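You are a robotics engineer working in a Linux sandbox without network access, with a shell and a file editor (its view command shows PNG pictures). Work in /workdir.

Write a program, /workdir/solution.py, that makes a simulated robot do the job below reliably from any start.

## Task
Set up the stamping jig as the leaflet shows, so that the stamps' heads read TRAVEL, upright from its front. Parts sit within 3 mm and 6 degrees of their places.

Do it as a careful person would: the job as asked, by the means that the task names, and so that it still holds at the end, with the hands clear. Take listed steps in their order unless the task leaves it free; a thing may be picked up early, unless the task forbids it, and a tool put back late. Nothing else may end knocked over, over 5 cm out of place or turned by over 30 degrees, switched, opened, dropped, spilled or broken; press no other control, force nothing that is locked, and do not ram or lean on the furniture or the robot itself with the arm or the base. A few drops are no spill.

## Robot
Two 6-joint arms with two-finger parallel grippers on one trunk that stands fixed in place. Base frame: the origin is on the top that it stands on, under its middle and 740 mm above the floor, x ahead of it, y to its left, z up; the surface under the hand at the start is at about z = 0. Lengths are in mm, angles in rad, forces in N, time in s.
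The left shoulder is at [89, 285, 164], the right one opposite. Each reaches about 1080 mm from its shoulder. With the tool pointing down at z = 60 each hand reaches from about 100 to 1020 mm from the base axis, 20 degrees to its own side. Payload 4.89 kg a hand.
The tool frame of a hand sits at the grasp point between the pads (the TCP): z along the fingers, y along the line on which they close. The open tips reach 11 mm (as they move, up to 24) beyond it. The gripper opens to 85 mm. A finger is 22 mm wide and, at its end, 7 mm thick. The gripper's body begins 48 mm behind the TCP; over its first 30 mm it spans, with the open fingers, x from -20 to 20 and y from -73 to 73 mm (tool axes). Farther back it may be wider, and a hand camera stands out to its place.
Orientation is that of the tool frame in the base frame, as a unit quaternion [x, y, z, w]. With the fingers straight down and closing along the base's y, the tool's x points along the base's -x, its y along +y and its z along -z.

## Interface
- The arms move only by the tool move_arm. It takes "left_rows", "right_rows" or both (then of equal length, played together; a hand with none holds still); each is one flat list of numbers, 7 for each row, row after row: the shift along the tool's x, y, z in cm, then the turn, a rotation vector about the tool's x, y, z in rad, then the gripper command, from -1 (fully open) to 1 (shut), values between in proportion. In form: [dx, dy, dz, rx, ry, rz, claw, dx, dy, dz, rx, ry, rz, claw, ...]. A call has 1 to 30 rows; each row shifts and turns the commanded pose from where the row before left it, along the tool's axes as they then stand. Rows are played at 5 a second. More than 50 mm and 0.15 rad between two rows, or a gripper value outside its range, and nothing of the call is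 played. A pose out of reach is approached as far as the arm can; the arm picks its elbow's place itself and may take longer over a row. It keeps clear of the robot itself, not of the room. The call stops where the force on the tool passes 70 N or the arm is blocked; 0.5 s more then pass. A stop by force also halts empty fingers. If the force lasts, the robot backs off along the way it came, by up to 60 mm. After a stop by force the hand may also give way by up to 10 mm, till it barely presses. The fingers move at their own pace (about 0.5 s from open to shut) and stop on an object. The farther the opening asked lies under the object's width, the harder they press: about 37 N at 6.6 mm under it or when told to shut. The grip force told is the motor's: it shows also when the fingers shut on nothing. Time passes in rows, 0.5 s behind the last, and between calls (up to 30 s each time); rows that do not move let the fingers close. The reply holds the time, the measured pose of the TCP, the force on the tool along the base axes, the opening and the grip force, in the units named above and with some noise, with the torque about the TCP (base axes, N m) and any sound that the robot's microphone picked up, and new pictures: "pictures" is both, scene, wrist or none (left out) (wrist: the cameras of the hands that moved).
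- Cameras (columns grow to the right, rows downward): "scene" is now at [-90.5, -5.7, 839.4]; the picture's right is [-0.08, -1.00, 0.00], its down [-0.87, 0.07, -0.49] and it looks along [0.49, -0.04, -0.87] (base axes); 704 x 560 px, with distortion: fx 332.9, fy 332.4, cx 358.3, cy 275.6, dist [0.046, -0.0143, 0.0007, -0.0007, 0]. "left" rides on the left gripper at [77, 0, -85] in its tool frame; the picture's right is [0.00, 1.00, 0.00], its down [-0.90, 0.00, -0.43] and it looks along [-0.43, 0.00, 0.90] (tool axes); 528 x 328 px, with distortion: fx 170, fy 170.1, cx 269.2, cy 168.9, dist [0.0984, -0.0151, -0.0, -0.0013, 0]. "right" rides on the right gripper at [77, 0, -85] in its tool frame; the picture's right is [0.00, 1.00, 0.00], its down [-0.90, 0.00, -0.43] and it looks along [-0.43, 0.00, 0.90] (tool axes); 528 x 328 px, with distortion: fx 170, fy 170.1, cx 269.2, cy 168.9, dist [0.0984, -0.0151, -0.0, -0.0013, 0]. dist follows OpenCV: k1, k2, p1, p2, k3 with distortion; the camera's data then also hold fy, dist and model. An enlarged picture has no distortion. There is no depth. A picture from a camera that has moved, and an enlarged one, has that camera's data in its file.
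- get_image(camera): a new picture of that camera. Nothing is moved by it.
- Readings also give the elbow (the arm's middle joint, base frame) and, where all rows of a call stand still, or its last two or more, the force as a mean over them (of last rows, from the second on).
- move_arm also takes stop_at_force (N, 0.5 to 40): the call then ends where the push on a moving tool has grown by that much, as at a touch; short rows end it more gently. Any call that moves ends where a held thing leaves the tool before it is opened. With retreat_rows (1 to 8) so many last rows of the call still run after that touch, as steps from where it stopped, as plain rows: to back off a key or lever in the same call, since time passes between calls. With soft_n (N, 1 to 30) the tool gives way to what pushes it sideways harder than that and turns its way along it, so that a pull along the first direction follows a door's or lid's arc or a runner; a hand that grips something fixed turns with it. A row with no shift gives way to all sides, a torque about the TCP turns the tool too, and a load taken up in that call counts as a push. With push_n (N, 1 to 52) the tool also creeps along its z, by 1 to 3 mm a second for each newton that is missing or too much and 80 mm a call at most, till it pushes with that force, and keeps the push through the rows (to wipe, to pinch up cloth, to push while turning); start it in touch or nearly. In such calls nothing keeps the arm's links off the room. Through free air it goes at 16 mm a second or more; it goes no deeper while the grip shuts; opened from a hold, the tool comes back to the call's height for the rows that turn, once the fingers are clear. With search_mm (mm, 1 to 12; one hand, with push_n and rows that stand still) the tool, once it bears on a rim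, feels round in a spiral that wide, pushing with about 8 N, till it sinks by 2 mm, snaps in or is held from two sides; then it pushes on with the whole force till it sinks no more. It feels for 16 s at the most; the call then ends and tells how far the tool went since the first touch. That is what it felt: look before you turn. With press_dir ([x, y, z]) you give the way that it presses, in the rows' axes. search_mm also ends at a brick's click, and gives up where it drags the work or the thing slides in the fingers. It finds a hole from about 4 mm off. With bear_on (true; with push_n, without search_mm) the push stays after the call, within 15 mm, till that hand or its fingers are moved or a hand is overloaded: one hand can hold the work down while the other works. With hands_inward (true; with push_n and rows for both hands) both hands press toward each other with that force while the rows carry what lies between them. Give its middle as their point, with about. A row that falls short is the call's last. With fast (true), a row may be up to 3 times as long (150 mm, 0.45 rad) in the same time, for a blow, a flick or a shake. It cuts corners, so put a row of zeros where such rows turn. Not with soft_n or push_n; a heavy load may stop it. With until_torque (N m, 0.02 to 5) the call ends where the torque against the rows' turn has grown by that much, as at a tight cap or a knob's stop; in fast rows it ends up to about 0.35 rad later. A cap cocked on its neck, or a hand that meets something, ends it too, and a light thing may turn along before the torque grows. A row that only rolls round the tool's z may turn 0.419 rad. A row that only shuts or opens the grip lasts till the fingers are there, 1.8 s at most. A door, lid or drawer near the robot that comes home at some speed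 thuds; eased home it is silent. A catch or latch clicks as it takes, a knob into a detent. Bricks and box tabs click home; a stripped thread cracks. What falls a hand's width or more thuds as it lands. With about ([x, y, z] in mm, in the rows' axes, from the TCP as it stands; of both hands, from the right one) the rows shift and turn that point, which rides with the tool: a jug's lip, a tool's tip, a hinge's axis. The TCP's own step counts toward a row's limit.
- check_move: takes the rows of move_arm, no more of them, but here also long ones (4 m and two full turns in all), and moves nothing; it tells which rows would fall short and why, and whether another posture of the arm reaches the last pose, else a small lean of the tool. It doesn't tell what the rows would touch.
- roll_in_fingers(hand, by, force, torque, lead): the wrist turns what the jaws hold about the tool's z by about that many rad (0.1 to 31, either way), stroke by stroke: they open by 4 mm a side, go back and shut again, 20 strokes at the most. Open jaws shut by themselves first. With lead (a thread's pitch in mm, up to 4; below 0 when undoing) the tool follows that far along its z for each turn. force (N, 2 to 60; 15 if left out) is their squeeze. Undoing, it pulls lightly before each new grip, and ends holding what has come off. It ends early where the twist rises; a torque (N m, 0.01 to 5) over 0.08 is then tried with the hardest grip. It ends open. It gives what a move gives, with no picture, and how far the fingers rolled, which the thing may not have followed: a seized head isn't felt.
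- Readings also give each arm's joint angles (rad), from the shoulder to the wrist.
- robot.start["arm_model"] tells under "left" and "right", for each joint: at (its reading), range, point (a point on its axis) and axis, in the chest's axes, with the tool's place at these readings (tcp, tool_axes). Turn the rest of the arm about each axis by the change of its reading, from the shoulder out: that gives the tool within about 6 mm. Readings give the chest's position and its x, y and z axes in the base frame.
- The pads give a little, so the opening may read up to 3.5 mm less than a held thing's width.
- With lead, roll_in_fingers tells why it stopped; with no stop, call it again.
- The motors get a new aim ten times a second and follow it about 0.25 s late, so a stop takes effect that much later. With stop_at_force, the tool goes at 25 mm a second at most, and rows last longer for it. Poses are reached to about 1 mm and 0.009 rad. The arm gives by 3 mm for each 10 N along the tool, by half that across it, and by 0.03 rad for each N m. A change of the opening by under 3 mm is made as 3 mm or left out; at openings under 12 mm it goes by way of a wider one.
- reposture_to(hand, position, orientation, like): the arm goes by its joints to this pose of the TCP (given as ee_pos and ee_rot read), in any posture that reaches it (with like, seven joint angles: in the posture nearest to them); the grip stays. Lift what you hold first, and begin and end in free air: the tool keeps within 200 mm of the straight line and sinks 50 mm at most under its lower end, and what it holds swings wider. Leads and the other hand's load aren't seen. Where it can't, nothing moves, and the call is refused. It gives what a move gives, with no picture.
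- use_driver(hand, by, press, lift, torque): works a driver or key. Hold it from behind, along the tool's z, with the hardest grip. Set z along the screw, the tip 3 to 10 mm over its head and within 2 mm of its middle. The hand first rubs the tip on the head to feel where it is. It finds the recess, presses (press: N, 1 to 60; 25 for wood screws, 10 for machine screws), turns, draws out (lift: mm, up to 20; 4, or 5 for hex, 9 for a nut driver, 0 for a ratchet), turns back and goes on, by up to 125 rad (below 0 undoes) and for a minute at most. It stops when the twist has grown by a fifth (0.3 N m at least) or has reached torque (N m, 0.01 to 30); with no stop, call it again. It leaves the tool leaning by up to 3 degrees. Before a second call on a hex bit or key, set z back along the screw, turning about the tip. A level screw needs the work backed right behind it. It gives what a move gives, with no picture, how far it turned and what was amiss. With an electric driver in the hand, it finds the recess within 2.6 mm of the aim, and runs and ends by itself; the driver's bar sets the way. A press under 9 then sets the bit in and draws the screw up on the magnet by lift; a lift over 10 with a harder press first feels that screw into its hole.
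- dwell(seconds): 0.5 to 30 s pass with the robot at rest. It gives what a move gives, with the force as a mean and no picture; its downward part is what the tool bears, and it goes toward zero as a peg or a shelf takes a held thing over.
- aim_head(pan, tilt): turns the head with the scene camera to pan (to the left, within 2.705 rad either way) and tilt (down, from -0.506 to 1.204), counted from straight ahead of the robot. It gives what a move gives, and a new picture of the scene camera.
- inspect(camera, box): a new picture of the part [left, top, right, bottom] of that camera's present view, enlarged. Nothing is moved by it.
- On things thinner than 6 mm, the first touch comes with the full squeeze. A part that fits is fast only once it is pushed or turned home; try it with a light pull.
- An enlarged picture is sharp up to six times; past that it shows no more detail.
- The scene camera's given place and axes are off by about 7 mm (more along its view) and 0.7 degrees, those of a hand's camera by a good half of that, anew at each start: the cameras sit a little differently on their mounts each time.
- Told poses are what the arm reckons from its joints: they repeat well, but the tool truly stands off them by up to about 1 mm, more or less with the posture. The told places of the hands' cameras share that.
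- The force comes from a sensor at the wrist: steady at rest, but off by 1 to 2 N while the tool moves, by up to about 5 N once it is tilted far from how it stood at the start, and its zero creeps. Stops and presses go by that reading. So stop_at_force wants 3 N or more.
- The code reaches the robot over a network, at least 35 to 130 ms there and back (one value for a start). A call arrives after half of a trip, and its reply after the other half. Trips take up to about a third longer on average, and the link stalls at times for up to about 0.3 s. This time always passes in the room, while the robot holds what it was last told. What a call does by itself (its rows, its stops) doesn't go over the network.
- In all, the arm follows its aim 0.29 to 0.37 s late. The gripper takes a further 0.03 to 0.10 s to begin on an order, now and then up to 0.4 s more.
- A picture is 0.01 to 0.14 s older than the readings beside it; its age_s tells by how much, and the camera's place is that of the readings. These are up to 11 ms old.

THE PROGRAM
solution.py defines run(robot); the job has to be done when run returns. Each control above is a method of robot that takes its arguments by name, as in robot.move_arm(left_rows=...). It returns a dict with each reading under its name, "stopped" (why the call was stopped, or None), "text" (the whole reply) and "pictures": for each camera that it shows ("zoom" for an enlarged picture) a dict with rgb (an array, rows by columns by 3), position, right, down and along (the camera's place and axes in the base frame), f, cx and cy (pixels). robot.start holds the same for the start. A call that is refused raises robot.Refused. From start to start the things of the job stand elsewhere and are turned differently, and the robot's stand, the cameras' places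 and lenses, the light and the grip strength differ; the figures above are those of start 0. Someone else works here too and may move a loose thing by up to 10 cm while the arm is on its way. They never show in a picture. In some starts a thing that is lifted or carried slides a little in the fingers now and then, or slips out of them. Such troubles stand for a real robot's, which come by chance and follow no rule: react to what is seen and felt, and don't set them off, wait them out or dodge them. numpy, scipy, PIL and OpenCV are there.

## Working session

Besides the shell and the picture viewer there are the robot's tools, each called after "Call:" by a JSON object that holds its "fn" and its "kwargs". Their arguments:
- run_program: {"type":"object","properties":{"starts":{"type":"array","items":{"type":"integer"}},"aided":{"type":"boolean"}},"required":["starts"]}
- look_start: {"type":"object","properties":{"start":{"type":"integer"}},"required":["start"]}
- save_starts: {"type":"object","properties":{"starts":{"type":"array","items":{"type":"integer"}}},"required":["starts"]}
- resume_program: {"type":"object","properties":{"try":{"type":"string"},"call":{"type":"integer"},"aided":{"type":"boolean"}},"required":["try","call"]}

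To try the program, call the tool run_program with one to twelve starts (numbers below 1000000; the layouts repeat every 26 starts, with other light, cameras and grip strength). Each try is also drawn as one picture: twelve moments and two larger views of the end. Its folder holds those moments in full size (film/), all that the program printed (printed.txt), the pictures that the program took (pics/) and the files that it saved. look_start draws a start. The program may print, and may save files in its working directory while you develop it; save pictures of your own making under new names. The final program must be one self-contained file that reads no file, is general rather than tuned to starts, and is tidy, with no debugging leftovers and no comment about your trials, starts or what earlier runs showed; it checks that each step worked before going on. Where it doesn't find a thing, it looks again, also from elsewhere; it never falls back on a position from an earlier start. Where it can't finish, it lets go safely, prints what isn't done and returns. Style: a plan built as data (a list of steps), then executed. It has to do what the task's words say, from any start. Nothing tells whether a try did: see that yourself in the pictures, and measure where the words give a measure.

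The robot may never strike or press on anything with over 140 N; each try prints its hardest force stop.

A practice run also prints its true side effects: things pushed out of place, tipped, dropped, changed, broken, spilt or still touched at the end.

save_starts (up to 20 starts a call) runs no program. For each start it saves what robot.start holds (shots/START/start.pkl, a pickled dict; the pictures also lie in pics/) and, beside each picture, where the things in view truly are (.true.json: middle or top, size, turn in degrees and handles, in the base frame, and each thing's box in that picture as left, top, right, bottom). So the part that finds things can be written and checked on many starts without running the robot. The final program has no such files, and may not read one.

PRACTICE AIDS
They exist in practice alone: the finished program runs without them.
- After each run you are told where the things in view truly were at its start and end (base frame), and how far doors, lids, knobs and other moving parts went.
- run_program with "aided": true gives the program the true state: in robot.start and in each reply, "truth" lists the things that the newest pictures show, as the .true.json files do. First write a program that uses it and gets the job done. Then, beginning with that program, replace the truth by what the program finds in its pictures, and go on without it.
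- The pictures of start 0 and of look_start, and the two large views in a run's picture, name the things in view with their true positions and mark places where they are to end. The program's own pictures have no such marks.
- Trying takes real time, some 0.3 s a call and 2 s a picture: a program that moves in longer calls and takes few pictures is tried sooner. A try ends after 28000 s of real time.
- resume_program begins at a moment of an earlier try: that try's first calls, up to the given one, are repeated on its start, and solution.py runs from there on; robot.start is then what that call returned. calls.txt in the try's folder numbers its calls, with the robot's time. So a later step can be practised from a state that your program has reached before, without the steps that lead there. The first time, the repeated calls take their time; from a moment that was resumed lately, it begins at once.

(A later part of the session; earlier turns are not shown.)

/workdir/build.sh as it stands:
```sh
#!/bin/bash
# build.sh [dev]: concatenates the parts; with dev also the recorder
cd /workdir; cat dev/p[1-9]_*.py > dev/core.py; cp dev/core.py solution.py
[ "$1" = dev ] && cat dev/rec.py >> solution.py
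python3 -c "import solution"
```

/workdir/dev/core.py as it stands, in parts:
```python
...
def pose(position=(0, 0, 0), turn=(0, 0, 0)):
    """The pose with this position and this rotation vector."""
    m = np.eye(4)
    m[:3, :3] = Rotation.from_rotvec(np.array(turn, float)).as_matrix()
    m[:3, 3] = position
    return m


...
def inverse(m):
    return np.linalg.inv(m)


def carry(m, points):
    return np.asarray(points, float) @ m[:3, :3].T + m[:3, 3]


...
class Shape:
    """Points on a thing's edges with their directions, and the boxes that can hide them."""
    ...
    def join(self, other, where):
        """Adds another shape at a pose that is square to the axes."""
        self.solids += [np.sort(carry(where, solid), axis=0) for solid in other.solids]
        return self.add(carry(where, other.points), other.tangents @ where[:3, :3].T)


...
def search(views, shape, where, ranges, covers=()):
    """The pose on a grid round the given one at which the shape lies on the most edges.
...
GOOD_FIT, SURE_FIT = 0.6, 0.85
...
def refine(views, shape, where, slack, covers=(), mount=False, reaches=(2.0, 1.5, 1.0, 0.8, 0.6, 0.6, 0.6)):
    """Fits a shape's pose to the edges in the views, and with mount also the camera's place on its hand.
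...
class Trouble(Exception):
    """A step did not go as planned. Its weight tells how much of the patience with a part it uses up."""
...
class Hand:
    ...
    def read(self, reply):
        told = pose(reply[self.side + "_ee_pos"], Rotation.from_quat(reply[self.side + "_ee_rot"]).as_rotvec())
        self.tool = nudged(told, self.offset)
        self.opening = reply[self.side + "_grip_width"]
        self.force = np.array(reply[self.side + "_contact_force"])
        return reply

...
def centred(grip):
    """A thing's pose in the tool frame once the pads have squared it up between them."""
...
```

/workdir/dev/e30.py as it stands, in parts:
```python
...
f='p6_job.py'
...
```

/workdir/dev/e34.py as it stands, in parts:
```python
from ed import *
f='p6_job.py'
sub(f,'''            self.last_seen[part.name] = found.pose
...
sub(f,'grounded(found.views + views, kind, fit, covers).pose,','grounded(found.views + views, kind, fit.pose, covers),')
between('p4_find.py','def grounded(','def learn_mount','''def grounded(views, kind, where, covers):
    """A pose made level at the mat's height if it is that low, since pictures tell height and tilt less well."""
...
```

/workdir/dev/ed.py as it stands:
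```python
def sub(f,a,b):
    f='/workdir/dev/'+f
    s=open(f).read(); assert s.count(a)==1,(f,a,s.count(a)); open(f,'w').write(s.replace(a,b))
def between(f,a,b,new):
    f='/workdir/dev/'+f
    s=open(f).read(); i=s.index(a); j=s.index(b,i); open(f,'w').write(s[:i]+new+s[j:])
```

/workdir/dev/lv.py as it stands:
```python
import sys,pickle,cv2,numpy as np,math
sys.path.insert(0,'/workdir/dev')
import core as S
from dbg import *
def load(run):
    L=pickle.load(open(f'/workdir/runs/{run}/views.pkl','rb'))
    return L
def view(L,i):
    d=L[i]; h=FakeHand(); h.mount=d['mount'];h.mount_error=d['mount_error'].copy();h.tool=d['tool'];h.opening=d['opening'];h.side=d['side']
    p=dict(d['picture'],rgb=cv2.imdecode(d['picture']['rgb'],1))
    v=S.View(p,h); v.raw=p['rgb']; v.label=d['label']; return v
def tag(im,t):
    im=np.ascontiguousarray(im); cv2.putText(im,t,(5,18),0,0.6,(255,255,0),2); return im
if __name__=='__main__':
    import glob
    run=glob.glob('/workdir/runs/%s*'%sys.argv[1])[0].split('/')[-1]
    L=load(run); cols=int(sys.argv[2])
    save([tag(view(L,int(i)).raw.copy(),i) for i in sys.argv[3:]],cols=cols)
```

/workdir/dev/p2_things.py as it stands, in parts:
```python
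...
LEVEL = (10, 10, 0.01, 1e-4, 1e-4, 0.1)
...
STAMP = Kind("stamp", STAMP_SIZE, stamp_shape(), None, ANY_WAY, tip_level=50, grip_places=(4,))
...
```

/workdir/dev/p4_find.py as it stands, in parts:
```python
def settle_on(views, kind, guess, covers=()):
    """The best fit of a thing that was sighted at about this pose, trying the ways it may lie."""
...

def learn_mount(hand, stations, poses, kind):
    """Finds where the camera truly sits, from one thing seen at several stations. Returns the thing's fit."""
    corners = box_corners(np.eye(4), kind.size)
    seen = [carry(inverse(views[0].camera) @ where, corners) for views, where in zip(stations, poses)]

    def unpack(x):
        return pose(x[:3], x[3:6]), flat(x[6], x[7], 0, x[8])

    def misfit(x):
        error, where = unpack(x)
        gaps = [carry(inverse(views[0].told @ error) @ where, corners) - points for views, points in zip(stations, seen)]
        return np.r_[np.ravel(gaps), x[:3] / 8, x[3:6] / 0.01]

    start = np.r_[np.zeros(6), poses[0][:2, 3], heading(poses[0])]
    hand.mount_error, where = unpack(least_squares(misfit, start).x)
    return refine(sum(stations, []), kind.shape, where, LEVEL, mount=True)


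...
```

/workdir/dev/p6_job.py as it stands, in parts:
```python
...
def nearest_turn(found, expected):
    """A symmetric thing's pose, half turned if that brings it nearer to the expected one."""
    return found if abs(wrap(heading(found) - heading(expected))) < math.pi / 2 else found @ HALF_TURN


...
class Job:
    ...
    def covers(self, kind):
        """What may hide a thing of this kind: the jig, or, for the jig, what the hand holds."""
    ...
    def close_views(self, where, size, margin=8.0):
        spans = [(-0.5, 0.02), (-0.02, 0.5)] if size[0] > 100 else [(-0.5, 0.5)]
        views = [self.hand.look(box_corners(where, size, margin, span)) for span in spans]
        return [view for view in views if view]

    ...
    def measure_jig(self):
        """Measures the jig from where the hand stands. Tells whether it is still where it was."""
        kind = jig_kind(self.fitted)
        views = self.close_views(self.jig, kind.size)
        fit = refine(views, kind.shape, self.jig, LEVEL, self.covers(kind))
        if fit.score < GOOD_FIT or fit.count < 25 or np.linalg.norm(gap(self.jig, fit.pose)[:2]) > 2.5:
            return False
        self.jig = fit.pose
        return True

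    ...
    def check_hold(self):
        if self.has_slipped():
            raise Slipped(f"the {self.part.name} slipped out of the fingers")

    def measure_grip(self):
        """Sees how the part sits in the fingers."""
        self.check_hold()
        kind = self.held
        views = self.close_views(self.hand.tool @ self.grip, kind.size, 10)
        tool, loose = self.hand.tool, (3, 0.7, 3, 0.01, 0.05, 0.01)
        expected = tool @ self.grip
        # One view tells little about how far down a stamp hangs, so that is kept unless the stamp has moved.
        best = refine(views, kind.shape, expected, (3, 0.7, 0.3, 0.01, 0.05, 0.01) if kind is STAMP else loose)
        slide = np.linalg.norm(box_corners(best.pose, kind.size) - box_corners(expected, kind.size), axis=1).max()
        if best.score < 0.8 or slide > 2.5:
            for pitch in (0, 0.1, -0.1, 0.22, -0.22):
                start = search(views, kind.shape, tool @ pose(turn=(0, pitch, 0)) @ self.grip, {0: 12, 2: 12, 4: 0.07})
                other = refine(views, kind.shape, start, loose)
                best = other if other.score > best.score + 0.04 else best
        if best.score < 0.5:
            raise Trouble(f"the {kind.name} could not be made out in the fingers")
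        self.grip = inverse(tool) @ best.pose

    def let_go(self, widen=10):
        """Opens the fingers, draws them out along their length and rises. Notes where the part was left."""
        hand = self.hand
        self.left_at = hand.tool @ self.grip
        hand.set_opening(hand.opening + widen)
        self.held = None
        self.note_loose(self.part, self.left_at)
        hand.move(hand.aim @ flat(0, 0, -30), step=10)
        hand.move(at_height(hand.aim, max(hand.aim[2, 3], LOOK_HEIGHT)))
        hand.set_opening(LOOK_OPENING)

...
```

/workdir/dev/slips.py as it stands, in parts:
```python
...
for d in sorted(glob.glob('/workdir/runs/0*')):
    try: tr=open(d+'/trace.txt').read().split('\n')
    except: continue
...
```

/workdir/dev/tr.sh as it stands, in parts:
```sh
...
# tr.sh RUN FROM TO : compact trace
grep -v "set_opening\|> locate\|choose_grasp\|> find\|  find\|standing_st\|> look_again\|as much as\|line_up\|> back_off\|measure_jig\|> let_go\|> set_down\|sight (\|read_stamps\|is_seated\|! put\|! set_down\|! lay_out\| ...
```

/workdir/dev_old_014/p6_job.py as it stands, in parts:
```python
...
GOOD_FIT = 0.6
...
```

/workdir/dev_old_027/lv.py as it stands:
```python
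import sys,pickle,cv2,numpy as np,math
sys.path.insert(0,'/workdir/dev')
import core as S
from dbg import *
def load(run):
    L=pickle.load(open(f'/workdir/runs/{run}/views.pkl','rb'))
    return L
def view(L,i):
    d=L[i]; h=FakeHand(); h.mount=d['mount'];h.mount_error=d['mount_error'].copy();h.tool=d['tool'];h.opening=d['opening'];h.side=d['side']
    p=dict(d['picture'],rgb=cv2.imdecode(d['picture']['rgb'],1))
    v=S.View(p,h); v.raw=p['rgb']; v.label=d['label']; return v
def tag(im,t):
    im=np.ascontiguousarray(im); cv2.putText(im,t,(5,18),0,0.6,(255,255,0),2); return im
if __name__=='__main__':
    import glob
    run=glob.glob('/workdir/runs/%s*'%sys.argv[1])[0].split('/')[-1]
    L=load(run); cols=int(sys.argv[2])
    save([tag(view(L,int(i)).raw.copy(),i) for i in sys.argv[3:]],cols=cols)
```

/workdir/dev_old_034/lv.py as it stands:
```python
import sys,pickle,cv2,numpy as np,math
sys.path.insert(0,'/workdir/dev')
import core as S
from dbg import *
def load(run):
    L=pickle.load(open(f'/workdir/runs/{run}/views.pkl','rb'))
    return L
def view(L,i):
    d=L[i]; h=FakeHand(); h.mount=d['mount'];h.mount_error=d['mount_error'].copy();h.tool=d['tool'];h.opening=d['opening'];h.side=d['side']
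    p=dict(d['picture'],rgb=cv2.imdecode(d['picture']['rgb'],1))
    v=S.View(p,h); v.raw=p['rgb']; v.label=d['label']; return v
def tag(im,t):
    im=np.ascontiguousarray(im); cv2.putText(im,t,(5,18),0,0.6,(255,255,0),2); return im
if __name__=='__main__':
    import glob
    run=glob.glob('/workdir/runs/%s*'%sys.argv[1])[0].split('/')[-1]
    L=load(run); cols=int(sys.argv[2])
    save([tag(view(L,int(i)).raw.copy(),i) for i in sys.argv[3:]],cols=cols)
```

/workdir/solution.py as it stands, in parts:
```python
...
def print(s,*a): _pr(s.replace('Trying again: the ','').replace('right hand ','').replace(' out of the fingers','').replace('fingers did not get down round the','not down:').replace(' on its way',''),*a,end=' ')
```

View /tmp/a.png

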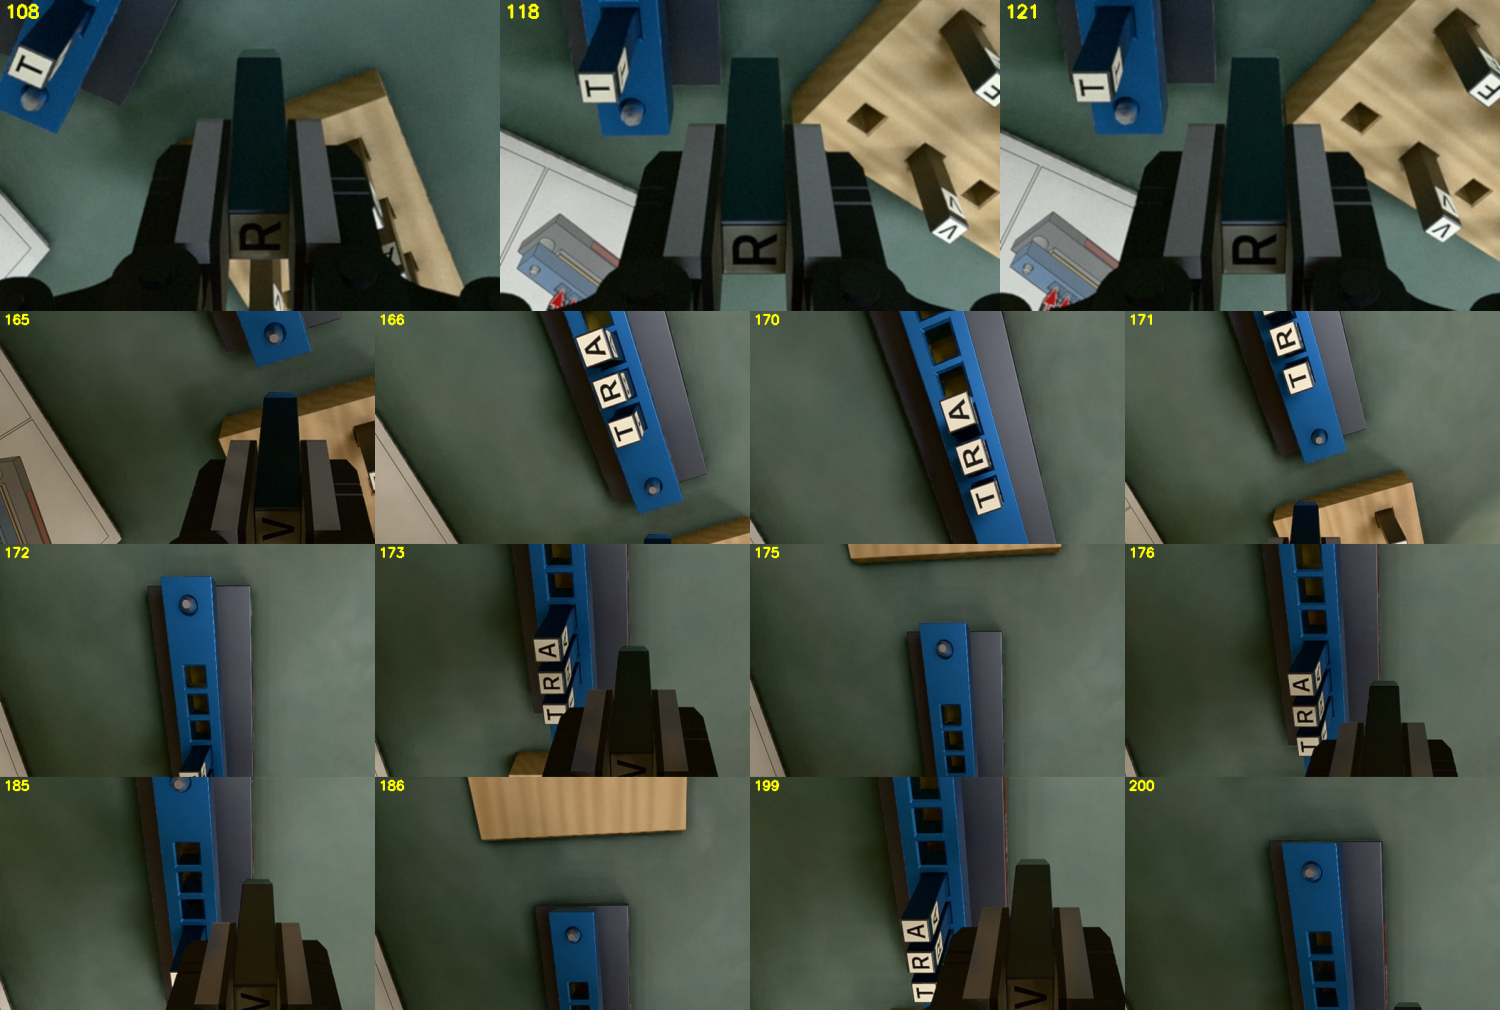

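```bash
cd /workdir; cat > dev/t63.py <<'E'
from t20 import *
import glob,re,pickle
R=[];J=[]
def ps(s):
    v=[float(x) for x in s.replace('|','').split()]; return S.pose(v[:3],Rotation.from_euler('ZYX',v[3:],degrees=True).as_rotvec())
for d in sorted(glob.glob('/workdir/runs/04[3-6]_*')):
    run=d.split('/')[-1]; tr=open(d+'/trace.txt').read().split('\n'); cur=None; prev=''
    for l in tr:
        if 'measure_jig  -> True' in l: J.append(float(re.search(r's=(\S+)',prev)[1]))
        prev=l
        m=re.search(r'> pick \(stamp (\w), stamp12.0\[([^]]*)\]',l)
        if m: cur=dict(run=run,letter=m[1],found=ps(m[2]),stage=0,t=l[:6])
        elif '> pick' in l: cur=None
        if not cur: continue
        m=re.search(r'refine \(\(v(\d+)\)\) -> Fit\[([^]]*)\] s=(\S+) n=(\d+)',l)
        if m and cur['stage']==0: cur['found']=ps(m[2])
        if m and cur['stage']==1: cur['view']=int(m[1]); cur['score']=float(m[3]); cur['stage']=2
        m=re.search(r'sink .*-> (\w+) \[([^]]*)\]',l)
        if m and cur['stage']==0: cur['tool']=ps(m[2])@S.inverse(S.DOWN); cur['stage']=1
        elif m: cur['touch']=ps(m[2])[2,3]
        m=re.search(r'measure_grip.*\[([^]]*)\]',l)
        if m: cur['meas']=S.inverse(S.DOWN)@ps(m[1])
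        if '> let_go' in l and 'meas' in cur and 'view' in cur:
            cur['grip']=S.centred(S.inverse(cur['tool'])@cur['found']); R.append(cur); cur=None
pickle.dump(R,open('/tmp/grips.pkl','wb'))
print(len(R),'J scores',np.percentile(J,[0,1,5,25,50]),sorted(J)[:12])
out=[]
for r in R:
    head=lambda g:S.carry(g,(0,0,60))
    dz=r['touch']-27-r['grip'][2,3]; dh=head(r['meas'])-head(r['grip']); dt=r['meas'][:3,3]-r['grip'][:3,3]
    out.append((dz,dh[0],dt[0],dt[2],r['score']))
    if abs(dz+0.5)>1.6 or abs(dh[0])>1.2 or r['score']<0.82: print(r['run'],r['letter'],r['view'],'true dz %.1f head dx %.1f tip dx %.1f dz %.1f s %.2f'%out[-1])
print(np.median(out,0).round(2),np.percentile(out,[5,95],axis=0).round(2))
E
cd dev; python3 t63.py
```

```text
239 J scores [0.67  0.7   0.745 0.89  0.93 ] [0.67, 0.69, 0.7, 0.7, 0.7, 0.7, 0.72, 0.72, 0.72, 0.73, 0.73, 0.73]
043_start35 R 71 true dz 4.1 head dx 1.0 tip dx -0.6 dz 0.4 s 0.86
043_start36 L 73 true dz 1.4 head dx 1.0 tip dx 0.7 dz 0.3 s 0.85
044_start44 T 48 true dz -0.7 head dx 0.2 tip dx 0.3 dz 0.0 s 0.81
044_start44 R 53 true dz -0.8 head dx 0.5 tip dx 0.7 dz 0.2 s 0.81
044_start47 R 59 true dz 0.9 head dx 1.4 tip dx 1.1 dz 0.6 s 0.97
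045_start59 E 68 true dz 1.3 head dx 1.3 tip dx 1.2 dz 0.3 s 0.91
045_start62 T 63 true dz 2.0 head dx 1.5 tip dx 1.3 dz 0.1 s 0.89
045_start62 R 73 true dz 1.9 head dx 1.5 tip dx 1.2 dz 0.3 s 0.95
045_start62 L 98 true dz 1.1 head dx 1.3 tip dx 1.0 dz 0.2 s 0.79
046_start1 R 115 true dz 3.6 head dx 2.7 tip dx 1.4 dz 0.6 s 0.97
046_start1 R 146 true dz -77.4 head dx -0.7 tip dx 3.8 dz -1.8 s 0.86
046_start19 T 93 true dz -0.9 head dx -0.6 tip dx 0.1 dz 0.6 s 0.75
046_start19 R 108 true dz -27.4 head dx -10.8 tip dx -5.1 dz 13.8 s 0.77
046_start3 E 206 true dz -27.6 head dx 1.3 tip dx 5.0 dz -3.9 s 0.95
[-0.6  -0.11  0.16  0.08  0.95] [[-1.31 -0.56 -0.31 -0.21  0.86]
 [ 0.82  0.98  0.87  0.31  0.97]]
```

```bash
cd /workdir; cp -r dev dev_old_046; cd dev; python3 - <<'E'
from ed import *
import re
s=open('p6_job.py').read()
a=s.index('    def measure_grip(self):'); b=s.index('    def let_go(')
s=s[:a]+'''    def measure_grip(self):
        """Sees how the part sits in the fingers."""
        self.check_hold()
        views = self.close_views(self.hand.tool @ self.grip, self.held.size, 10)
        fit = fit_in_fingers(views, self.held, self.hand.tool, self.grip)
        if fit.score < 0.5:
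            raise Trouble(f"the {self.held.name} could not be made out in the fingers")
        self.grip = inverse(self.hand.tool) @ fit.pose

'''+s[b:]
open('p6_job.py','w').write(s)
sub('p4_find.py','''def learn_mount(''','''def fit_in_fingers(views, kind, tool, grip):
    """The fit of a held thing, which may have slid and swung between the pads since it had this pose in the tool frame."""
    pads = pose(carry(inverse(grip), (0, 0, 14)))
    shape, expected = Shape().join(kind.shape, inverse(pads)), tool @ grip @ pads
    # In one view, a stamp that hangs lower looks like one that sits further forward. It can only slide along its length.
    sideways = {} if kind is STAMP else {0: 12}
    slack = (3 if sideways else 0.15, 0.7, 3, 0.01, 0.05, 0.01)
    best = refine(views, shape, expected, slack)
    if best.score < SURE_FIT or np.abs(carry(best.pose, shape.points) - carry(expected, shape.points)).max() > 2:
        for swing in (0, 0.1, -0.1, 0.22, -0.22):
            start = search(views, shape, expected @ pose(turn=(0, swing, 0)), {**sideways, 2: 12, 4: 0.07})
            other = refine(views, shape, start, slack)
            best = other if other.score > best.score + 0.04 else best
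    return replace(best, pose=best.pose @ inverse(pads))


def learn_mount(''')
sub('p6_job.py','''        fit = refine(views, kind.shape, self.jig, LEVEL, self.covers(kind))
        if fit.score < GOOD_FIT''','''        fit = refine(views, kind.shape, self.jig, LEVEL, self.covers(kind))
        if fit.score < SURE_FIT:
            other = settle_on(views, kind, self.jig, self.covers(kind))
            fit = replace(other, pose=nearest_turn(other.pose, self.jig)) if other.score > fit.score + 0.04 else fit
        if fit.score < GOOD_FIT''')
E
sed -n '/^class Kind/,/^TAG =/p;/^LYING_STAMP/,/^def jig_kind/p' p2_things.py; cd ..; ./build.sh dev; cat > dev/t64.py <<'E'
from t20 import *
import pickle
R=pickle.load(open('/tmp/grips.pkl','rb')); out=[]; cache={}
for r in R:
    if r['run'] not in cache: cache={r['run']:load(r['run'])}
    v=view(cache[r['run']],r['view']); f=S.fit_in_fingers([v],S.STAMP,v.tool,r['grip']); g=S.inverse(v.tool)@f.pose
    dz=r['touch']-27-r['grip'][2,3]; dt=g[:3,3]-r['grip'][:3,3]; do=r['meas'][:3,3]-r['grip'][:3,3]
    out.append((dz,dt[2],dz-dt[2],dt[0],do[0],dt[0]-do[0],f.score))
    if abs(dz-dt[2]+0.5)>1.5 or abs(dz)>1.8 or f.score<0.8: print(r['run'],r['letter'],r['view'],'true dz %.1f est %.1f (%.1f) tip dx %.1f old %.1f (%.1f) s %.2f'%out[-1])
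print(np.percentile(out,[5,50,95],axis=0).round(2))
E
cd dev; python3 t64.py
```

```text
class Kind:
    """What a thing looks like, how it may lie and where it is gripped."""
    name: str
    size: tuple
    shape: Shape
    colour: object = None
    slack: tuple = LEVEL
    rests: tuple = ((0, 0, 0),)     # likely heights of its underside, each with a slope and a roll
    turns: tuple = (0,)             # the ways round that it may lie on an outline
    tip_level: float = 0.0          # where the finger tips go, above its underside
    grip_places: tuple = (0,)       # where along its length it may be gripped, the best first


def level(*heights):
    return [(height, 0, 0) for height in heights]


def sloping(height, slope, roll=0.0):
    return sorted({(height, i * slope, j * roll) for i in (-1, 1) for j in (-1, 1)})


TAG = Kind("brass tag", TAG_SIZE, tag_shape(), like_brass, ANY_WAY,
LYING_STAMP = Kind("stamp", (70.0, 12.0, 12.0), lying_stamp_shape(), like_steel, ANY_WAY,
                   (*level(14, 0, RACK_SIZE[2], 54), *sloping(9, 0.28), *sloping(17, 0.55), *sloping(40, 0.45)),
                   (0, math.pi), tip_level=1, grip_places=(0, 12, -12, 24, -24))
RACK = Kind("stamp rack", RACK_SIZE, Shape(), like_wood)
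LABEL = label_shape()


@dataclass(eq=False)
class Part:
    """A thing that goes into the jig."""
    name: str
    kind: Kind
    fallen: Kind            # what it is once it has fallen over, if it can
    seat: np.ndarray        # its pose in the jig's frame
    entry: float            # how far above its seat it first meets the jig
    letter: str = ""


def parts_in_order():
    foot = ANVIL_TOP + TAG_SIZE[2]
    return [Part(TAG.name, TAG, None, flat(0, 0, ANVIL_TOP), PIN_TOP - ANVIL_TOP),
            Part(GUIDE.name, GUIDE, TIPPED_GUIDE, flat(0, 0, COLLAR_TOP), POST_TOP - COLLAR_TOP),
            *(Part(f"stamp {letter}", STAMP, LYING_STAMP, flat(slot_x(index), 0, foot),
                   COLLAR_TOP + GUIDE_SIZE[2] - foot, letter) for index, letter in enumerate(WORD))]


def jig_kind(fitted):
043_start35 R 71 true dz 4.1 est 1.6 (2.5) tip dx -1.2 old -0.6 (-0.6) s 0.90
044_start44 T 48 true dz -0.7 est 0.2 (-0.9) tip dx 0.2 old 0.3 (-0.1) s 0.79
045_start53 A 113 true dz -1.7 est 10.0 (-11.7) tip dx -6.9 old -0.1 (-6.8) s 0.32
045_start62 T 63 true dz 2.0 est 2.4 (-0.4) tip dx 0.4 old 1.3 (-0.9) s 0.93
045_start62 R 73 true dz 1.9 est 2.3 (-0.4) tip dx 0.4 old 1.2 (-0.8) s 0.96
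046_start1 R 115 true dz 3.6 est 1.7 (1.9) tip dx -0.3 old 1.4 (-1.6) s 0.96
046_start1 R 146 true dz -77.4 est -2.6 (-74.8) tip dx 4.1 old 3.8 (0.2) s 0.94
046_start19 T 93 true dz -0.9 est -0.2 (-0.7) tip dx 0.4 old 0.1 (0.3) s 0.77
046_start19 R 108 true dz -27.4 est 0.3 (-27.7) tip dx 0.2 old -5.1 (5.3) s 0.80
046_start3 E 206 true dz -27.6 est -0.0 (-27.5) tip dx 0.9 old 5.0 (-4.0) s 0.93
[[-1.31 -0.66 -1.28 -0.18 -0.31 -0.57  0.87]
 [-0.6  -0.07 -0.56  0.21  0.16  0.06  0.95]
 [ 0.82  1.49  0.17  0.52  0.87  0.27  0.97]]
```

```bash
cd /workdir; ls; wc -l dev/p*.py; cat build.sh exp.sh
```

```text
build.sh
dev
dev_old_010
dev_old_014
dev_old_027
dev_old_034
dev_old_046
exp.sh
mont.py
pics
runs
shots
solution.py
start0
  148 dev/p1_geometry.py
  217 dev/p2_things.py
  170 dev/p3_fit.py
  286 dev/p4_find.py
  208 dev/p5_hand.py
  793 dev/p6_job.py
 1822 total
#!/bin/bash
# build.sh [dev]: concatenates the parts; with dev also the recorder
cd /workdir; cat dev/p[1-9]_*.py > dev/core.py; cp dev/core.py solution.py
[ "$1" = dev ] && cat dev/rec.py >> solution.py
python3 -c "import solution"
#!/bin/bash
# exp.sh N 'which expr' nparts [seed]
cd /workdir; ./build.sh dev && cat dev/exp$1.py >> solution.py && echo "_WHICH=lambda p: $2
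_SEED=${4:-0}
_pio=parts_in_order; parts_in_order=lambda: _pio()[:$3]
import warnings; warnings.simplefilter('ignore')
_pr=print
def print(s,*a): _pr(s.replace('Trying again: the ','').replace('right hand ','').replace(' out of the fingers','').replace('fingers did not get down round the','not down:').replace(' on its way',''),*a,end=' ')" >> solution.py && python3 -c "import solution"
```

```bash
cd /workdir; cat dev/p6_job.py | head -420
```

```text
# ---------------------------------------------------------------- the job

LOOK_HEIGHT = 138.0     # of the TCP; the tips then pass over everything on the mat
CLEAR_HEIGHT = 108.0    # of the lowest point of whatever is carried
HIGH = 305.0            # over the leaflet and under the shelf
MIDDLE = (280, 0)       # of the bench
LOOK_OPENING = 56.0
PAD_WIDTH = 22.0
SLANT = math.pi / 4
STANDING = flat(0, 0, 0, math.pi) @ pose(turn=(0, -math.pi / 2, 0))     # a lying thing, stood on end
PATIENCE = 36           # with one part, in weights of trouble
SURVEY_STATIONS = [(300, 0), (300, -240), (300, 240), (370, -380), (390, 120), (390, -150), (350, 400), (240, 60)]


def nearest_turn(found, expected):
    """A symmetric thing's pose, half turned if that brings it nearer to the expected one."""
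    return found if abs(wrap(heading(found) - heading(expected))) < math.pi / 2 else found @ HALF_TURN


def at_height(tool, z):
    return shifted(tool, z=z - tool[2, 3])


def square_region(centre, radius, z):
    return [(centre[0] + i * radius, centre[1] + j * radius, z) for i in (-1, 0, 1) for j in (-1, 0, 1)]


def grasp_pose(kind, where, place, flip, tilt, slant=0.0):
    """The tool pose that grips a thing at a place along it, leaning with it by up to the tilt.

    With a slant the tool also leans along the thing, the camera on the upper side, and the pads' corners take it."""
    pivot = (kind.tip_level + kind.size[2]) / 2
    swing = unit(np.cross((0, 0, 1), where[:3, 2]))
    excess = max(lean(where) - tilt, 0) if lean(where) > 0.06 else lean(where)
    frame = nudged(where @ flat(place, 0, pivot), np.r_[0, 0, 0, -excess * swing])
    tips = frame @ flat(0, 0, kind.tip_level - pivot, flip) @ pose(turn=(0, slant, 0))
    return tips @ flat(-PAD_WIDTH / 2 if slant else 0, 0, tip_reach(kind.size[1])) @ DOWN


def slanted_grasp(kind, where):
    """The tool pose that grips a stamp or the guide from aslant over its +x end, in order to stand it up or lay it."""
    return grasp_pose(kind, where, 20 if kind is LYING_STAMP else 0, 0, math.pi, SLANT)


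def centred(grip):
    """A thing's pose in the tool frame once the pads have squared it up between them."""
    across = np.sign(grip[1, 1]) * np.array([0.0, 1.0, 0.0])
    along = unit(grip[:3, 0] * (1, 0, 1))
    result = pose(grip[:3, 3] * (1, 0, 1))
    result[:3, :3] = np.column_stack([along, across, np.cross(along, across)])
    return result


@dataclass
class Sighting:
    """A thing that has been measured, and the views that showed it."""
    kind: Kind
    pose: np.ndarray
    views: list
    score: float = 1.0


class Job:
    def __init__(self, robot):
        self.hands = {side: Hand(robot, side) for side in ("right", "left")}
        self.hand = self.hands["right"]
        self.jig = None
        self.fitted = []
        self.last_seen = {}
        self.astray = None      # about where the present stamp is, once it is out of both the rack and the hand
        self.blocks = 0         # how often something was in the way of the hand for the present part
        self.part = None        # the part that was gripped last
        self.held = None        # its kind, while it is in the fingers
        self.grip = None        # and its pose in the tool frame
        self.left_at = None     # its pose when it was let go

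    # ------------------------------------------------------------ getting about

    def prepare(self):
        """Both hands rise off the leaflet and draw back, and the left one makes room."""
        for hand in self.hands.values():
            up = at_height(hand.tool, max(hand.tool[2, 3], HIGH))
            hand.move(up, downward(min(up[0, 3], 360), up[1, 3], HIGH, 0))
            hand.set_opening(LOOK_OPENING)
        self.swing(self.hands["left"], math.radians(150))

    def swing(self, hand, bearing):
        """Takes a hand round its arm's foot, stretching it once it is past the bench."""
        dx, dy = hand.tool[:2, 3] - hand.foot
        start, goals = math.atan2(dy, dx), []
        for angle in np.linspace(start, bearing, math.ceil(abs(bearing - start) / 0.3) + 2)[1:]:
            radius = np.interp(angle, [0.0, 1.2, 2.6], [330, 400, 560])
            spot = hand.foot + radius * np.array([math.cos(angle), math.sin(angle)])
            goals.append(downward(*spot, HIGH, hand.bearing(spot)))
        hand.move(*goals)

    def safe_height(self):
        if self.held is not None:
            return max(LOOK_HEIGHT, CLEAR_HEIGHT + box_corners(self.grip, self.held.size)[:, 2].max())
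        return LOOK_HEIGHT if self.astray is None else LOOK_HEIGHT + 30

    def route(self, goal, start=None, height=None):
        """Up, across and down to the goal."""
        start = self.hand.aim if start is None else start
        height = height or self.safe_height()
        return [at_height(start, max(height, start[2, 3])), at_height(goal, max(height, goal[2, 3])), goal]

    def first_in_reach(self, tools):
        return next((tool for tool in tools if self.hand.can_reach(*self.route(tool))), None)

    def travel(self, tool):
        """Goes to a tool pose. Where the robot's own body is in the way, the hand turns over the middle of the bench."""
        step = 25 if self.held else 40
        try:
            self.hand.move(*self.route(tool), step=step)
        except FellShort:
            up, over, _ = self.route(tool)
            middle = [shifted(spot, *(MIDDLE - spot[:2, 3])) for spot in (up, over)]
            self.hand.move(up, *middle, over, tool, step=step)
        self.hand.rest()
        self.check_hold()

    def go(self, *choices):
        """Goes to the first of these tool poses that is in reach."""
        tool = self.first_in_reach(choices)
        if tool is None:
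            raise Blocked(f"the {self.hand.side} hand cannot reach the place")
        self.travel(tool)

    @staticmethod
    def over_rack(rack):
        return [flat(*rack[:2, 3], 175, facing) @ flat(50, 0, 0) @ DOWN for facing in (0, -0.8, 0.8, -1.6, 1.6, 3.1)]

    def viewpoints(self, where, aside=38.0):
        """Tool poses that look along a thing from a little to one side, the handiest first."""
        poses = []
        for rank, (along, across, turn) in enumerate([(0, aside, 0), (50, aside, 0), (-50, aside, 0), (0, 0, math.pi / 2)]):
            for flip in (0, math.pi):
                for side in (1, -1):
                    frame = flat(*where[:2, 3], self.safe_height(), heading(where) + flip + turn)
                    tool = frame @ flat(along, side * across, 0) @ DOWN
                    swivel = abs(self.hand.wrist(tool) - self.hand.wrist(self.hand.aim))
                    poses.append((10 * rank + swivel + (tool[0, 3] - where[0, 3]) / 100, tool))
        return [tool for _, tool in sorted(poses, key=lambda item: item[0])]

    # ------------------------------------------------------------ looking

    def covers(self, kind):
        """What may hide a thing of this kind: the jig, or, for the jig, what the hand holds."""
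        if kind.name != "jig":
            return [(self.jig, jig_kind(self.fitted).shape.solids)]
        if self.held is None:
            return []
        length, width, height = self.held.size
        return [(self.hand.tool @ self.grip, Shape().solid(length + 3, width + 3, -1, height + 1).solids)]

    def close_views(self, where, size, margin=8.0):
        spans = [(-0.5, 0.02), (-0.02, 0.5)] if size[0] > 100 else [(-0.5, 0.5)]
        views = [self.hand.look(box_corners(where, size, margin, span)) for span in spans]
        return [view for view in views if view]

    def sightings(self, kind, centre, radius, guess=None):
        """Poses at which the thing may be: the guess, and then what has its colour and outline."""
        if guess is not None:
            yield guess
        view = self.hand.look(square_region(centre, radius, kind.size[2]))
        if view:
            yield from sight(view, kind, np.array(centre, float), radius + 60, self.jig if kind is LYING_STAMP else None)
        # On the jig's base a stamp doesn't stand out by its colour.
        if kind is LYING_STAMP and np.linalg.norm(self.jig[:2, 3] - centre) < radius:
            yield from (self.jig @ flat(x, y, BASE_TOP) for y in (-24, 24) for x in (0, -28, 28, -56, 56))

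    def lookouts(self, kind, guess):
        """Takes the hand to one place after another, and yields the middle and radius of what it overlooks there."""
        side = {"jig": 0, RACK.name: 240}.get(kind.name, -240) if guess is None else guess[1, 3]
        stations = sorted(SURVEY_STATIONS[:3], key=lambda station: abs(station[1] - side)) + SURVEY_STATIONS[3:]
        places = [([downward(x, y, 280, 0)], (x - 10, y), 230) for x, y in stations]
        if guess is not None:
            places.insert(0, (self.over_rack(guess) if kind is RACK else self.viewpoints(guess), guess[:2, 3], 130))
        for tools, centre, radius in places:
            tool = self.first_in_reach(tools)
            if tool is not None:
                self.travel(tool)
                yield centre, radius

    def identify(self, kinds, centre, radius, guess=None):
        """The sighting of a thing that has the colour and the edges of one of these kinds, or None."""
        best, found = GOOD_FIT, None
        for rough in self.sightings(kinds[0], centre, radius, guess):
            views = self.close_views(rough, kinds[0].size, 14)
            for kind in kinds:
                loose = kind if self.hand.calibrated else replace(kind, slack=ANY_WAY)
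                fit = settle_on(views, loose, rough, self.covers(kind))
                likely = kind.slack is ANY_WAY or lean(fit.pose) < 0.3
                if fit.score > best and likely and has_colour(views, kind, fit.pose):
                    best, found = fit.score, Sighting(kind, fit.pose, views, fit.score)
                if best > SURE_FIT:
                    return found
        return found

    def locate(self, kinds, guess=None):
        """Finds a thing and measures it from close above. The hand goes low only over what has been identified."""
        for centre, radius in self.lookouts(kinds[0], guess):
            aimed_at = guess if radius < 200 else None
            for _ in range(4):
                found = self.identify(kinds, centre, radius, aimed_at)
                if found is None or aimed_at is None and not self.look_from_aside(found):
                    break
                if aimed_at is not None:
                    change = gap(aimed_at, nearest_turn(found.pose, aimed_at))
                    if np.linalg.norm(change[:2]) < 25 and abs(change[5]) < 0.3:
                        return found
                aimed_at, centre, radius = found.pose, found.pose[:2, 3], 130
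                self.go(*self.viewpoints(aimed_at))
        raise Lost(f"the {kinds[0].name} was not found")

    def look_again(self, found):
        """The sighting, improved by a look from where the hand stands now; None if that look doesn't bear it out."""
        kind, covers = found.kind, self.covers(found.kind)
        views = self.close_views(found.pose, kind.size)
        fit = refine(found.views + views, kind.shape, found.pose, kind.slack, covers, reaches=(3, 2, 1.5, 1, 0.8, 0.6, 0.6))
        if refine(views, kind.shape, fit.pose, LEVEL, covers, reaches=(0.6,)).score < GOOD_FIT:
            return None
        return Sighting(kind, grounded(found.views + views, kind, fit.pose, covers), found.views + views)

    def look_from_aside(self, found):
        """Looks again from a step further on. That tells a thing from its drawing on the leaflet."""
        x, y = np.copysign((30, 40), found.pose[:2, 3] - self.hand.aim[:2, 3])
        self.go(*(shifted(self.hand.aim, *step) for step in ((x, y), (-x, y), (x, -y), (-x, -y))))
        if found.kind is LYING_STAMP:
            views = found.views + self.close_views(found.pose, LYING_STAMP.size, 14)
            found.pose = settle_on(views, LYING_STAMP, found.pose, self.covers(STAMP)).pose
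        return self.look_again(found)

    # ------------------------------------------------------------ the jig

    def study_jig(self):
        """Looks at the jig from all round. That tells where the camera sits on its hand, and which side is the front."""
        hand, kind = self.hand, jig_kind(self.fitted)
        for _ in range(6):
            self.jig = self.locate([kind], self.jig).pose
            seen = []
            for tool in self.stations_round(self.jig):
                self.travel(tool)
                seen.append(self.identify([kind], self.jig[:2, 3], 130, self.jig))
            seen = [found for found in seen if found and found.score > 0.75]
            if len(seen) < 3:
                continue
            stations = [found.views for found in seen]
            fit = learn_mount(hand, stations, [nearest_turn(found.pose, self.jig) for found in seen], kind)
            singles = [refine(views, kind.shape, fit.pose, LEVEL) for views in stations]
            agree = all(np.linalg.norm(gap(fit.pose, single.pose)[:2]) < 0.8 and single.score > found.score - 0.2
                        for single, found in zip(singles, seen))
            if not agree:
                hand.mount_error = np.eye(4)
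                continue
            hand.calibrated = True
            front = self.front_side(sum(stations, []), fit.pose)
            if front:
                self.jig = fit.pose if front < 0 else fit.pose @ HALF_TURN
                return
        raise Trouble("the jig could not be measured")

    def stations_round(self, jig):
        """Tool poses that look at the jig from its four sides, in the order of the wrist's turn."""
        stations = []
        for quarter in range(4):
            for skew in (0, 0.3, -0.3):
                frame = flat(*jig[:2, 3], LOOK_HEIGHT, heading(jig) + quarter * math.pi / 2 + skew)
                tool = frame @ (flat(-25, 0, 0) if quarter % 2 else flat(15, 0, 35 * quarter)) @ DOWN
                if self.hand.can_reach(*self.route(tool)):
                    stations.append(tool)
                    break
        return sorted(stations, key=self.hand.wrist, reverse=self.hand.wrist(self.hand.aim) > 0)

    @staticmethod
    def front_side(views, jig):
        """The sign of y on the long side that bears the red label, or 0 if that isn't clear."""
        reds = [max((red for red in (redness(view, jig, side) for view in views) if red is not None), default=0.1)
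                for side in (-1, 1)]
        return 0 if max(reds) < 0.35 or abs(reds[0] - reds[1]) < 0.25 else (-1 if reds[0] > reds[1] else 1)

    def measure_jig(self):
        """Measures the jig from where the hand stands. Tells whether it is still where it was."""
        kind = jig_kind(self.fitted)
        views = self.close_views(self.jig, kind.size)
        fit = refine(views, kind.shape, self.jig, LEVEL, self.covers(kind))
        if fit.score < SURE_FIT:
            other = settle_on(views, kind, self.jig, self.covers(kind))
            fit = replace(other, pose=nearest_turn(other.pose, self.jig)) if other.score > fit.score + 0.04 else fit
        if fit.score < GOOD_FIT or fit.count < 25 or np.linalg.norm(gap(self.jig, fit.pose)[:2]) > 2.5:
            return False
        self.jig = fit.pose
        return True

    def find_jig_again(self):
        found = nearest_turn(self.locate([jig_kind(self.fitted)], self.jig).pose, self.jig)
        if abs(gap(self.jig, found)[5]) > 0.6:
            views = []
            for tool in self.stations_round(found):
                self.go(at_height(tool, max(tool[2, 3], self.safe_height())))
                views += self.close_views(found, JIG_SIZE)
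            front = self.front_side(views, found)
            if not front:
                raise Trouble("the jig's front could not be told")
            found = found if front < 0 else found @ HALF_TURN
        self.jig = found

    # ------------------------------------------------------------ finding the parts

    def read_rack(self, centre, radius):
        """Notes the stamps that stand in the rack, if it is in view, and returns them by letter."""
        for rack in itertools.islice(self.sightings(RACK, centre, radius), 2):
            floor = shifted(rack, z=SOCKET_FLOOR)
            view = self.hand.look(box_corners(shifted(floor, z=STAMP_SIZE[2]), (150, 100, 0)))
            stamps = read_stamps(view, floor, 90, 70) if view else {}
            if stamps:
                self.last_seen[RACK.name] = rack
                self.last_seen.update({f"stamp {letter}": where for letter, where in stamps.items()})
                return stamps
        return {}

    def standing_stray(self, part, centre, radius):
        """The sighting of a stamp that stands anywhere in this region, or None."""
        ticks = np.linspace(-radius, radius, 2 * math.ceil(radius / 100) + 1)[1::2]
        for dx, dy in itertools.product(ticks, repeat=2):
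            middle = np.array([centre[0] + dx, centre[1] + dy, STAMP_SIZE[2] + BASE_TOP])
            view = self.hand.look(square_region(middle, 65, middle[2]))
            where = standing_stamp(view, part.letter, middle, 80) if view else None
            if where is not None:
                views = self.close_views(where, STAMP_SIZE, 12)
                fit = refine(views, STAMP.shape, where, (10, 10, 5, 0.03, 0.03, 0.1), self.covers(STAMP))
                if fit.score > GOOD_FIT:
                    return Sighting(STAMP, fit.pose, views)
        return None

    def find_stray(self, part):
        """The sighting of a stamp that stands or lies anywhere."""
        for centre, radius in self.lookouts(LYING_STAMP, self.astray):
            found = self.standing_stray(part, centre, radius) or self.identify([LYING_STAMP], centre, radius)
            if part.letter in self.read_rack(centre, radius):
                return Sighting(STAMP, self.last_seen.pop(part.name), [])
            found = found and self.look_from_aside(found)
            if found:
                self.astray = found.pose
                return found
        raise Lost(f"the {part.name} was not found")

    def find(self, part):
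        if not part.letter:
            found = self.locate([kind for kind in (part.kind, part.fallen) if kind], self.last_seen.get(part.name))
            found.pose = grounded(found.views, found.kind, found.pose, self.covers(found.kind))
            self.last_seen[part.name] = found.pose
            return found
        if self.astray is None and part.name not in self.last_seen:
            for centre, radius in self.lookouts(RACK, self.last_seen.get(RACK.name)):
                if part.letter in self.read_rack(centre, radius):
                    break
        if part.name in self.last_seen:
            return Sighting(STAMP, self.last_seen.pop(part.name), [])
        return self.find_stray(part)

    def read_again(self, part, where):
        """The sighting of a stamp in the rack from close above, or None if it isn't there any more."""
        view = self.hand.look(box_corners(shifted(where, z=40), (12, 12, 30), 8))
        start = search([view], LABEL, where, {0: 4, 1: 4})
        fit = refine([view], LABEL, start, (3, 3, 0.3, 0.005, 0.005, 0.1), reaches=(1.2, 1, 0.8, 0.6, 0.6))
        reading = read_letter(view, fit.pose) if fit.score > GOOD_FIT else None
        if reading and reading[0] == part.letter and abs(gap(where, reading[1])[5]) < 0.3:
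            return Sighting(STAMP, reading[1], [])
        return None

    # ------------------------------------------------------------ picking

    def seats(self, part):
        seat = self.jig @ part.seat
        return [seat] if part.letter else [seat, seat @ HALF_TURN]

    def crowding(self, tool):
        """How far the stamps in the rack and the jig's posts and stamps reach into the way of the fingers."""
        tops = [carry(where, (0, 0, STAMP_SIZE[2])) for name, where in self.last_seen.items() if name[:-1] == "stamp "]
        tops += [carry(self.jig, (x, 0, POST_TOP)) for x in (-POST_X, POST_X)]
        x, y, z = carry(inverse(tool), tops).T
        half_span = np.interp(z, [-30, -15, 5, 24], [75, 60, 32, 26])
        return float(np.sum((z < 24) * np.minimum(24 - np.abs(x), half_span - np.abs(y)).clip(0)))

    def choose_grasp(self, part, found, clutter=None):
        """Where along a part, which way round and how tilted to grip it, so that the jig is in reach with it."""
        hand, kind = self.hand, found.kind
        height = max(CLEAR_HEIGHT + kind.tip_level + tip_reach(0), LOOK_HEIGHT)
        places = sorted(kind.grip_places, key=lambda place: self.crowding(grasp_pose(kind, found.pose, place, 0, 0.36)))
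        ranks = {place: (index - self.blocks) % len(places) for index, place in enumerate(places)}
        seats = self.seats(part) if kind is part.kind else [found.pose]
        # Upright pads ride over a tag that they cannot get under; their corners do not.
        lies_flat = found.pose[2, 3] < (21 if self.part is part else 13) and lean(found.pose) < 0.09
        slants = (SLANT, 0) if kind is TAG and (lies_flat or self.blocks % 2) else (0,)
        for slant, tilt, margin in itertools.product(slants, (0.36, 0.18, 0), (10, 0)):
            options = []
            for place, flip, seat in itertools.product(places, (0, math.pi), seats):
                grasp, goal = (grasp_pose(kind, where, place, flip, tilt, slant) for where in (found.pose, seat))
                cost = abs(hand.wrist(grasp) - hand.wrist(goal)) + 0.3 * abs(hand.wrist(grasp) - hand.wrist(hand.aim))
                cost += 0.5 * (grasp[0, 0] + goal[0, 0]) + 3 * (max(abs(hand.wrist(grasp)), abs(hand.wrist(goal))) > 2.7)
                if clutter:
                    below = found.pose @ flat(place, 0, 0, flip) @ flat(40 * slant, 0, 0)
                    cost += clutter.area(below, 14 + 50 * slant, kind.size[1] / 2 + 30) / 15
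                options.append((cost + 15 * ranks[place], place, flip, hand.harder(grasp, margin), hand.harder(goal, margin)))
            for _, place, flip, grasp, goal in sorted(options, key=lambda option: option[0]):
                if hand.can_reach(*self.route(grasp), *self.route(goal, grasp, height)):
                    return lambda where: grasp_pose(kind, where, place, flip, tilt, slant)
        raise Blocked(f"the {part.name} is out of reach")

    def pick(self, part, found, grasp_of):
        """Takes a last look at the part from just over it, grips it and lifts it free."""
        hand, kind = self.hand, found.kind
        corners = carry(inverse(grasp_of(found.pose)), box_corners(found.pose, kind.size))
        depth = kind.size[2] - kind.tip_level
        approach = max(depth, min(tip_reach(0) - corners[:, 2].min(), depth + 12)) + 10
        over = grasp_of(found.pose) @ flat(0, 0, -approach)
```

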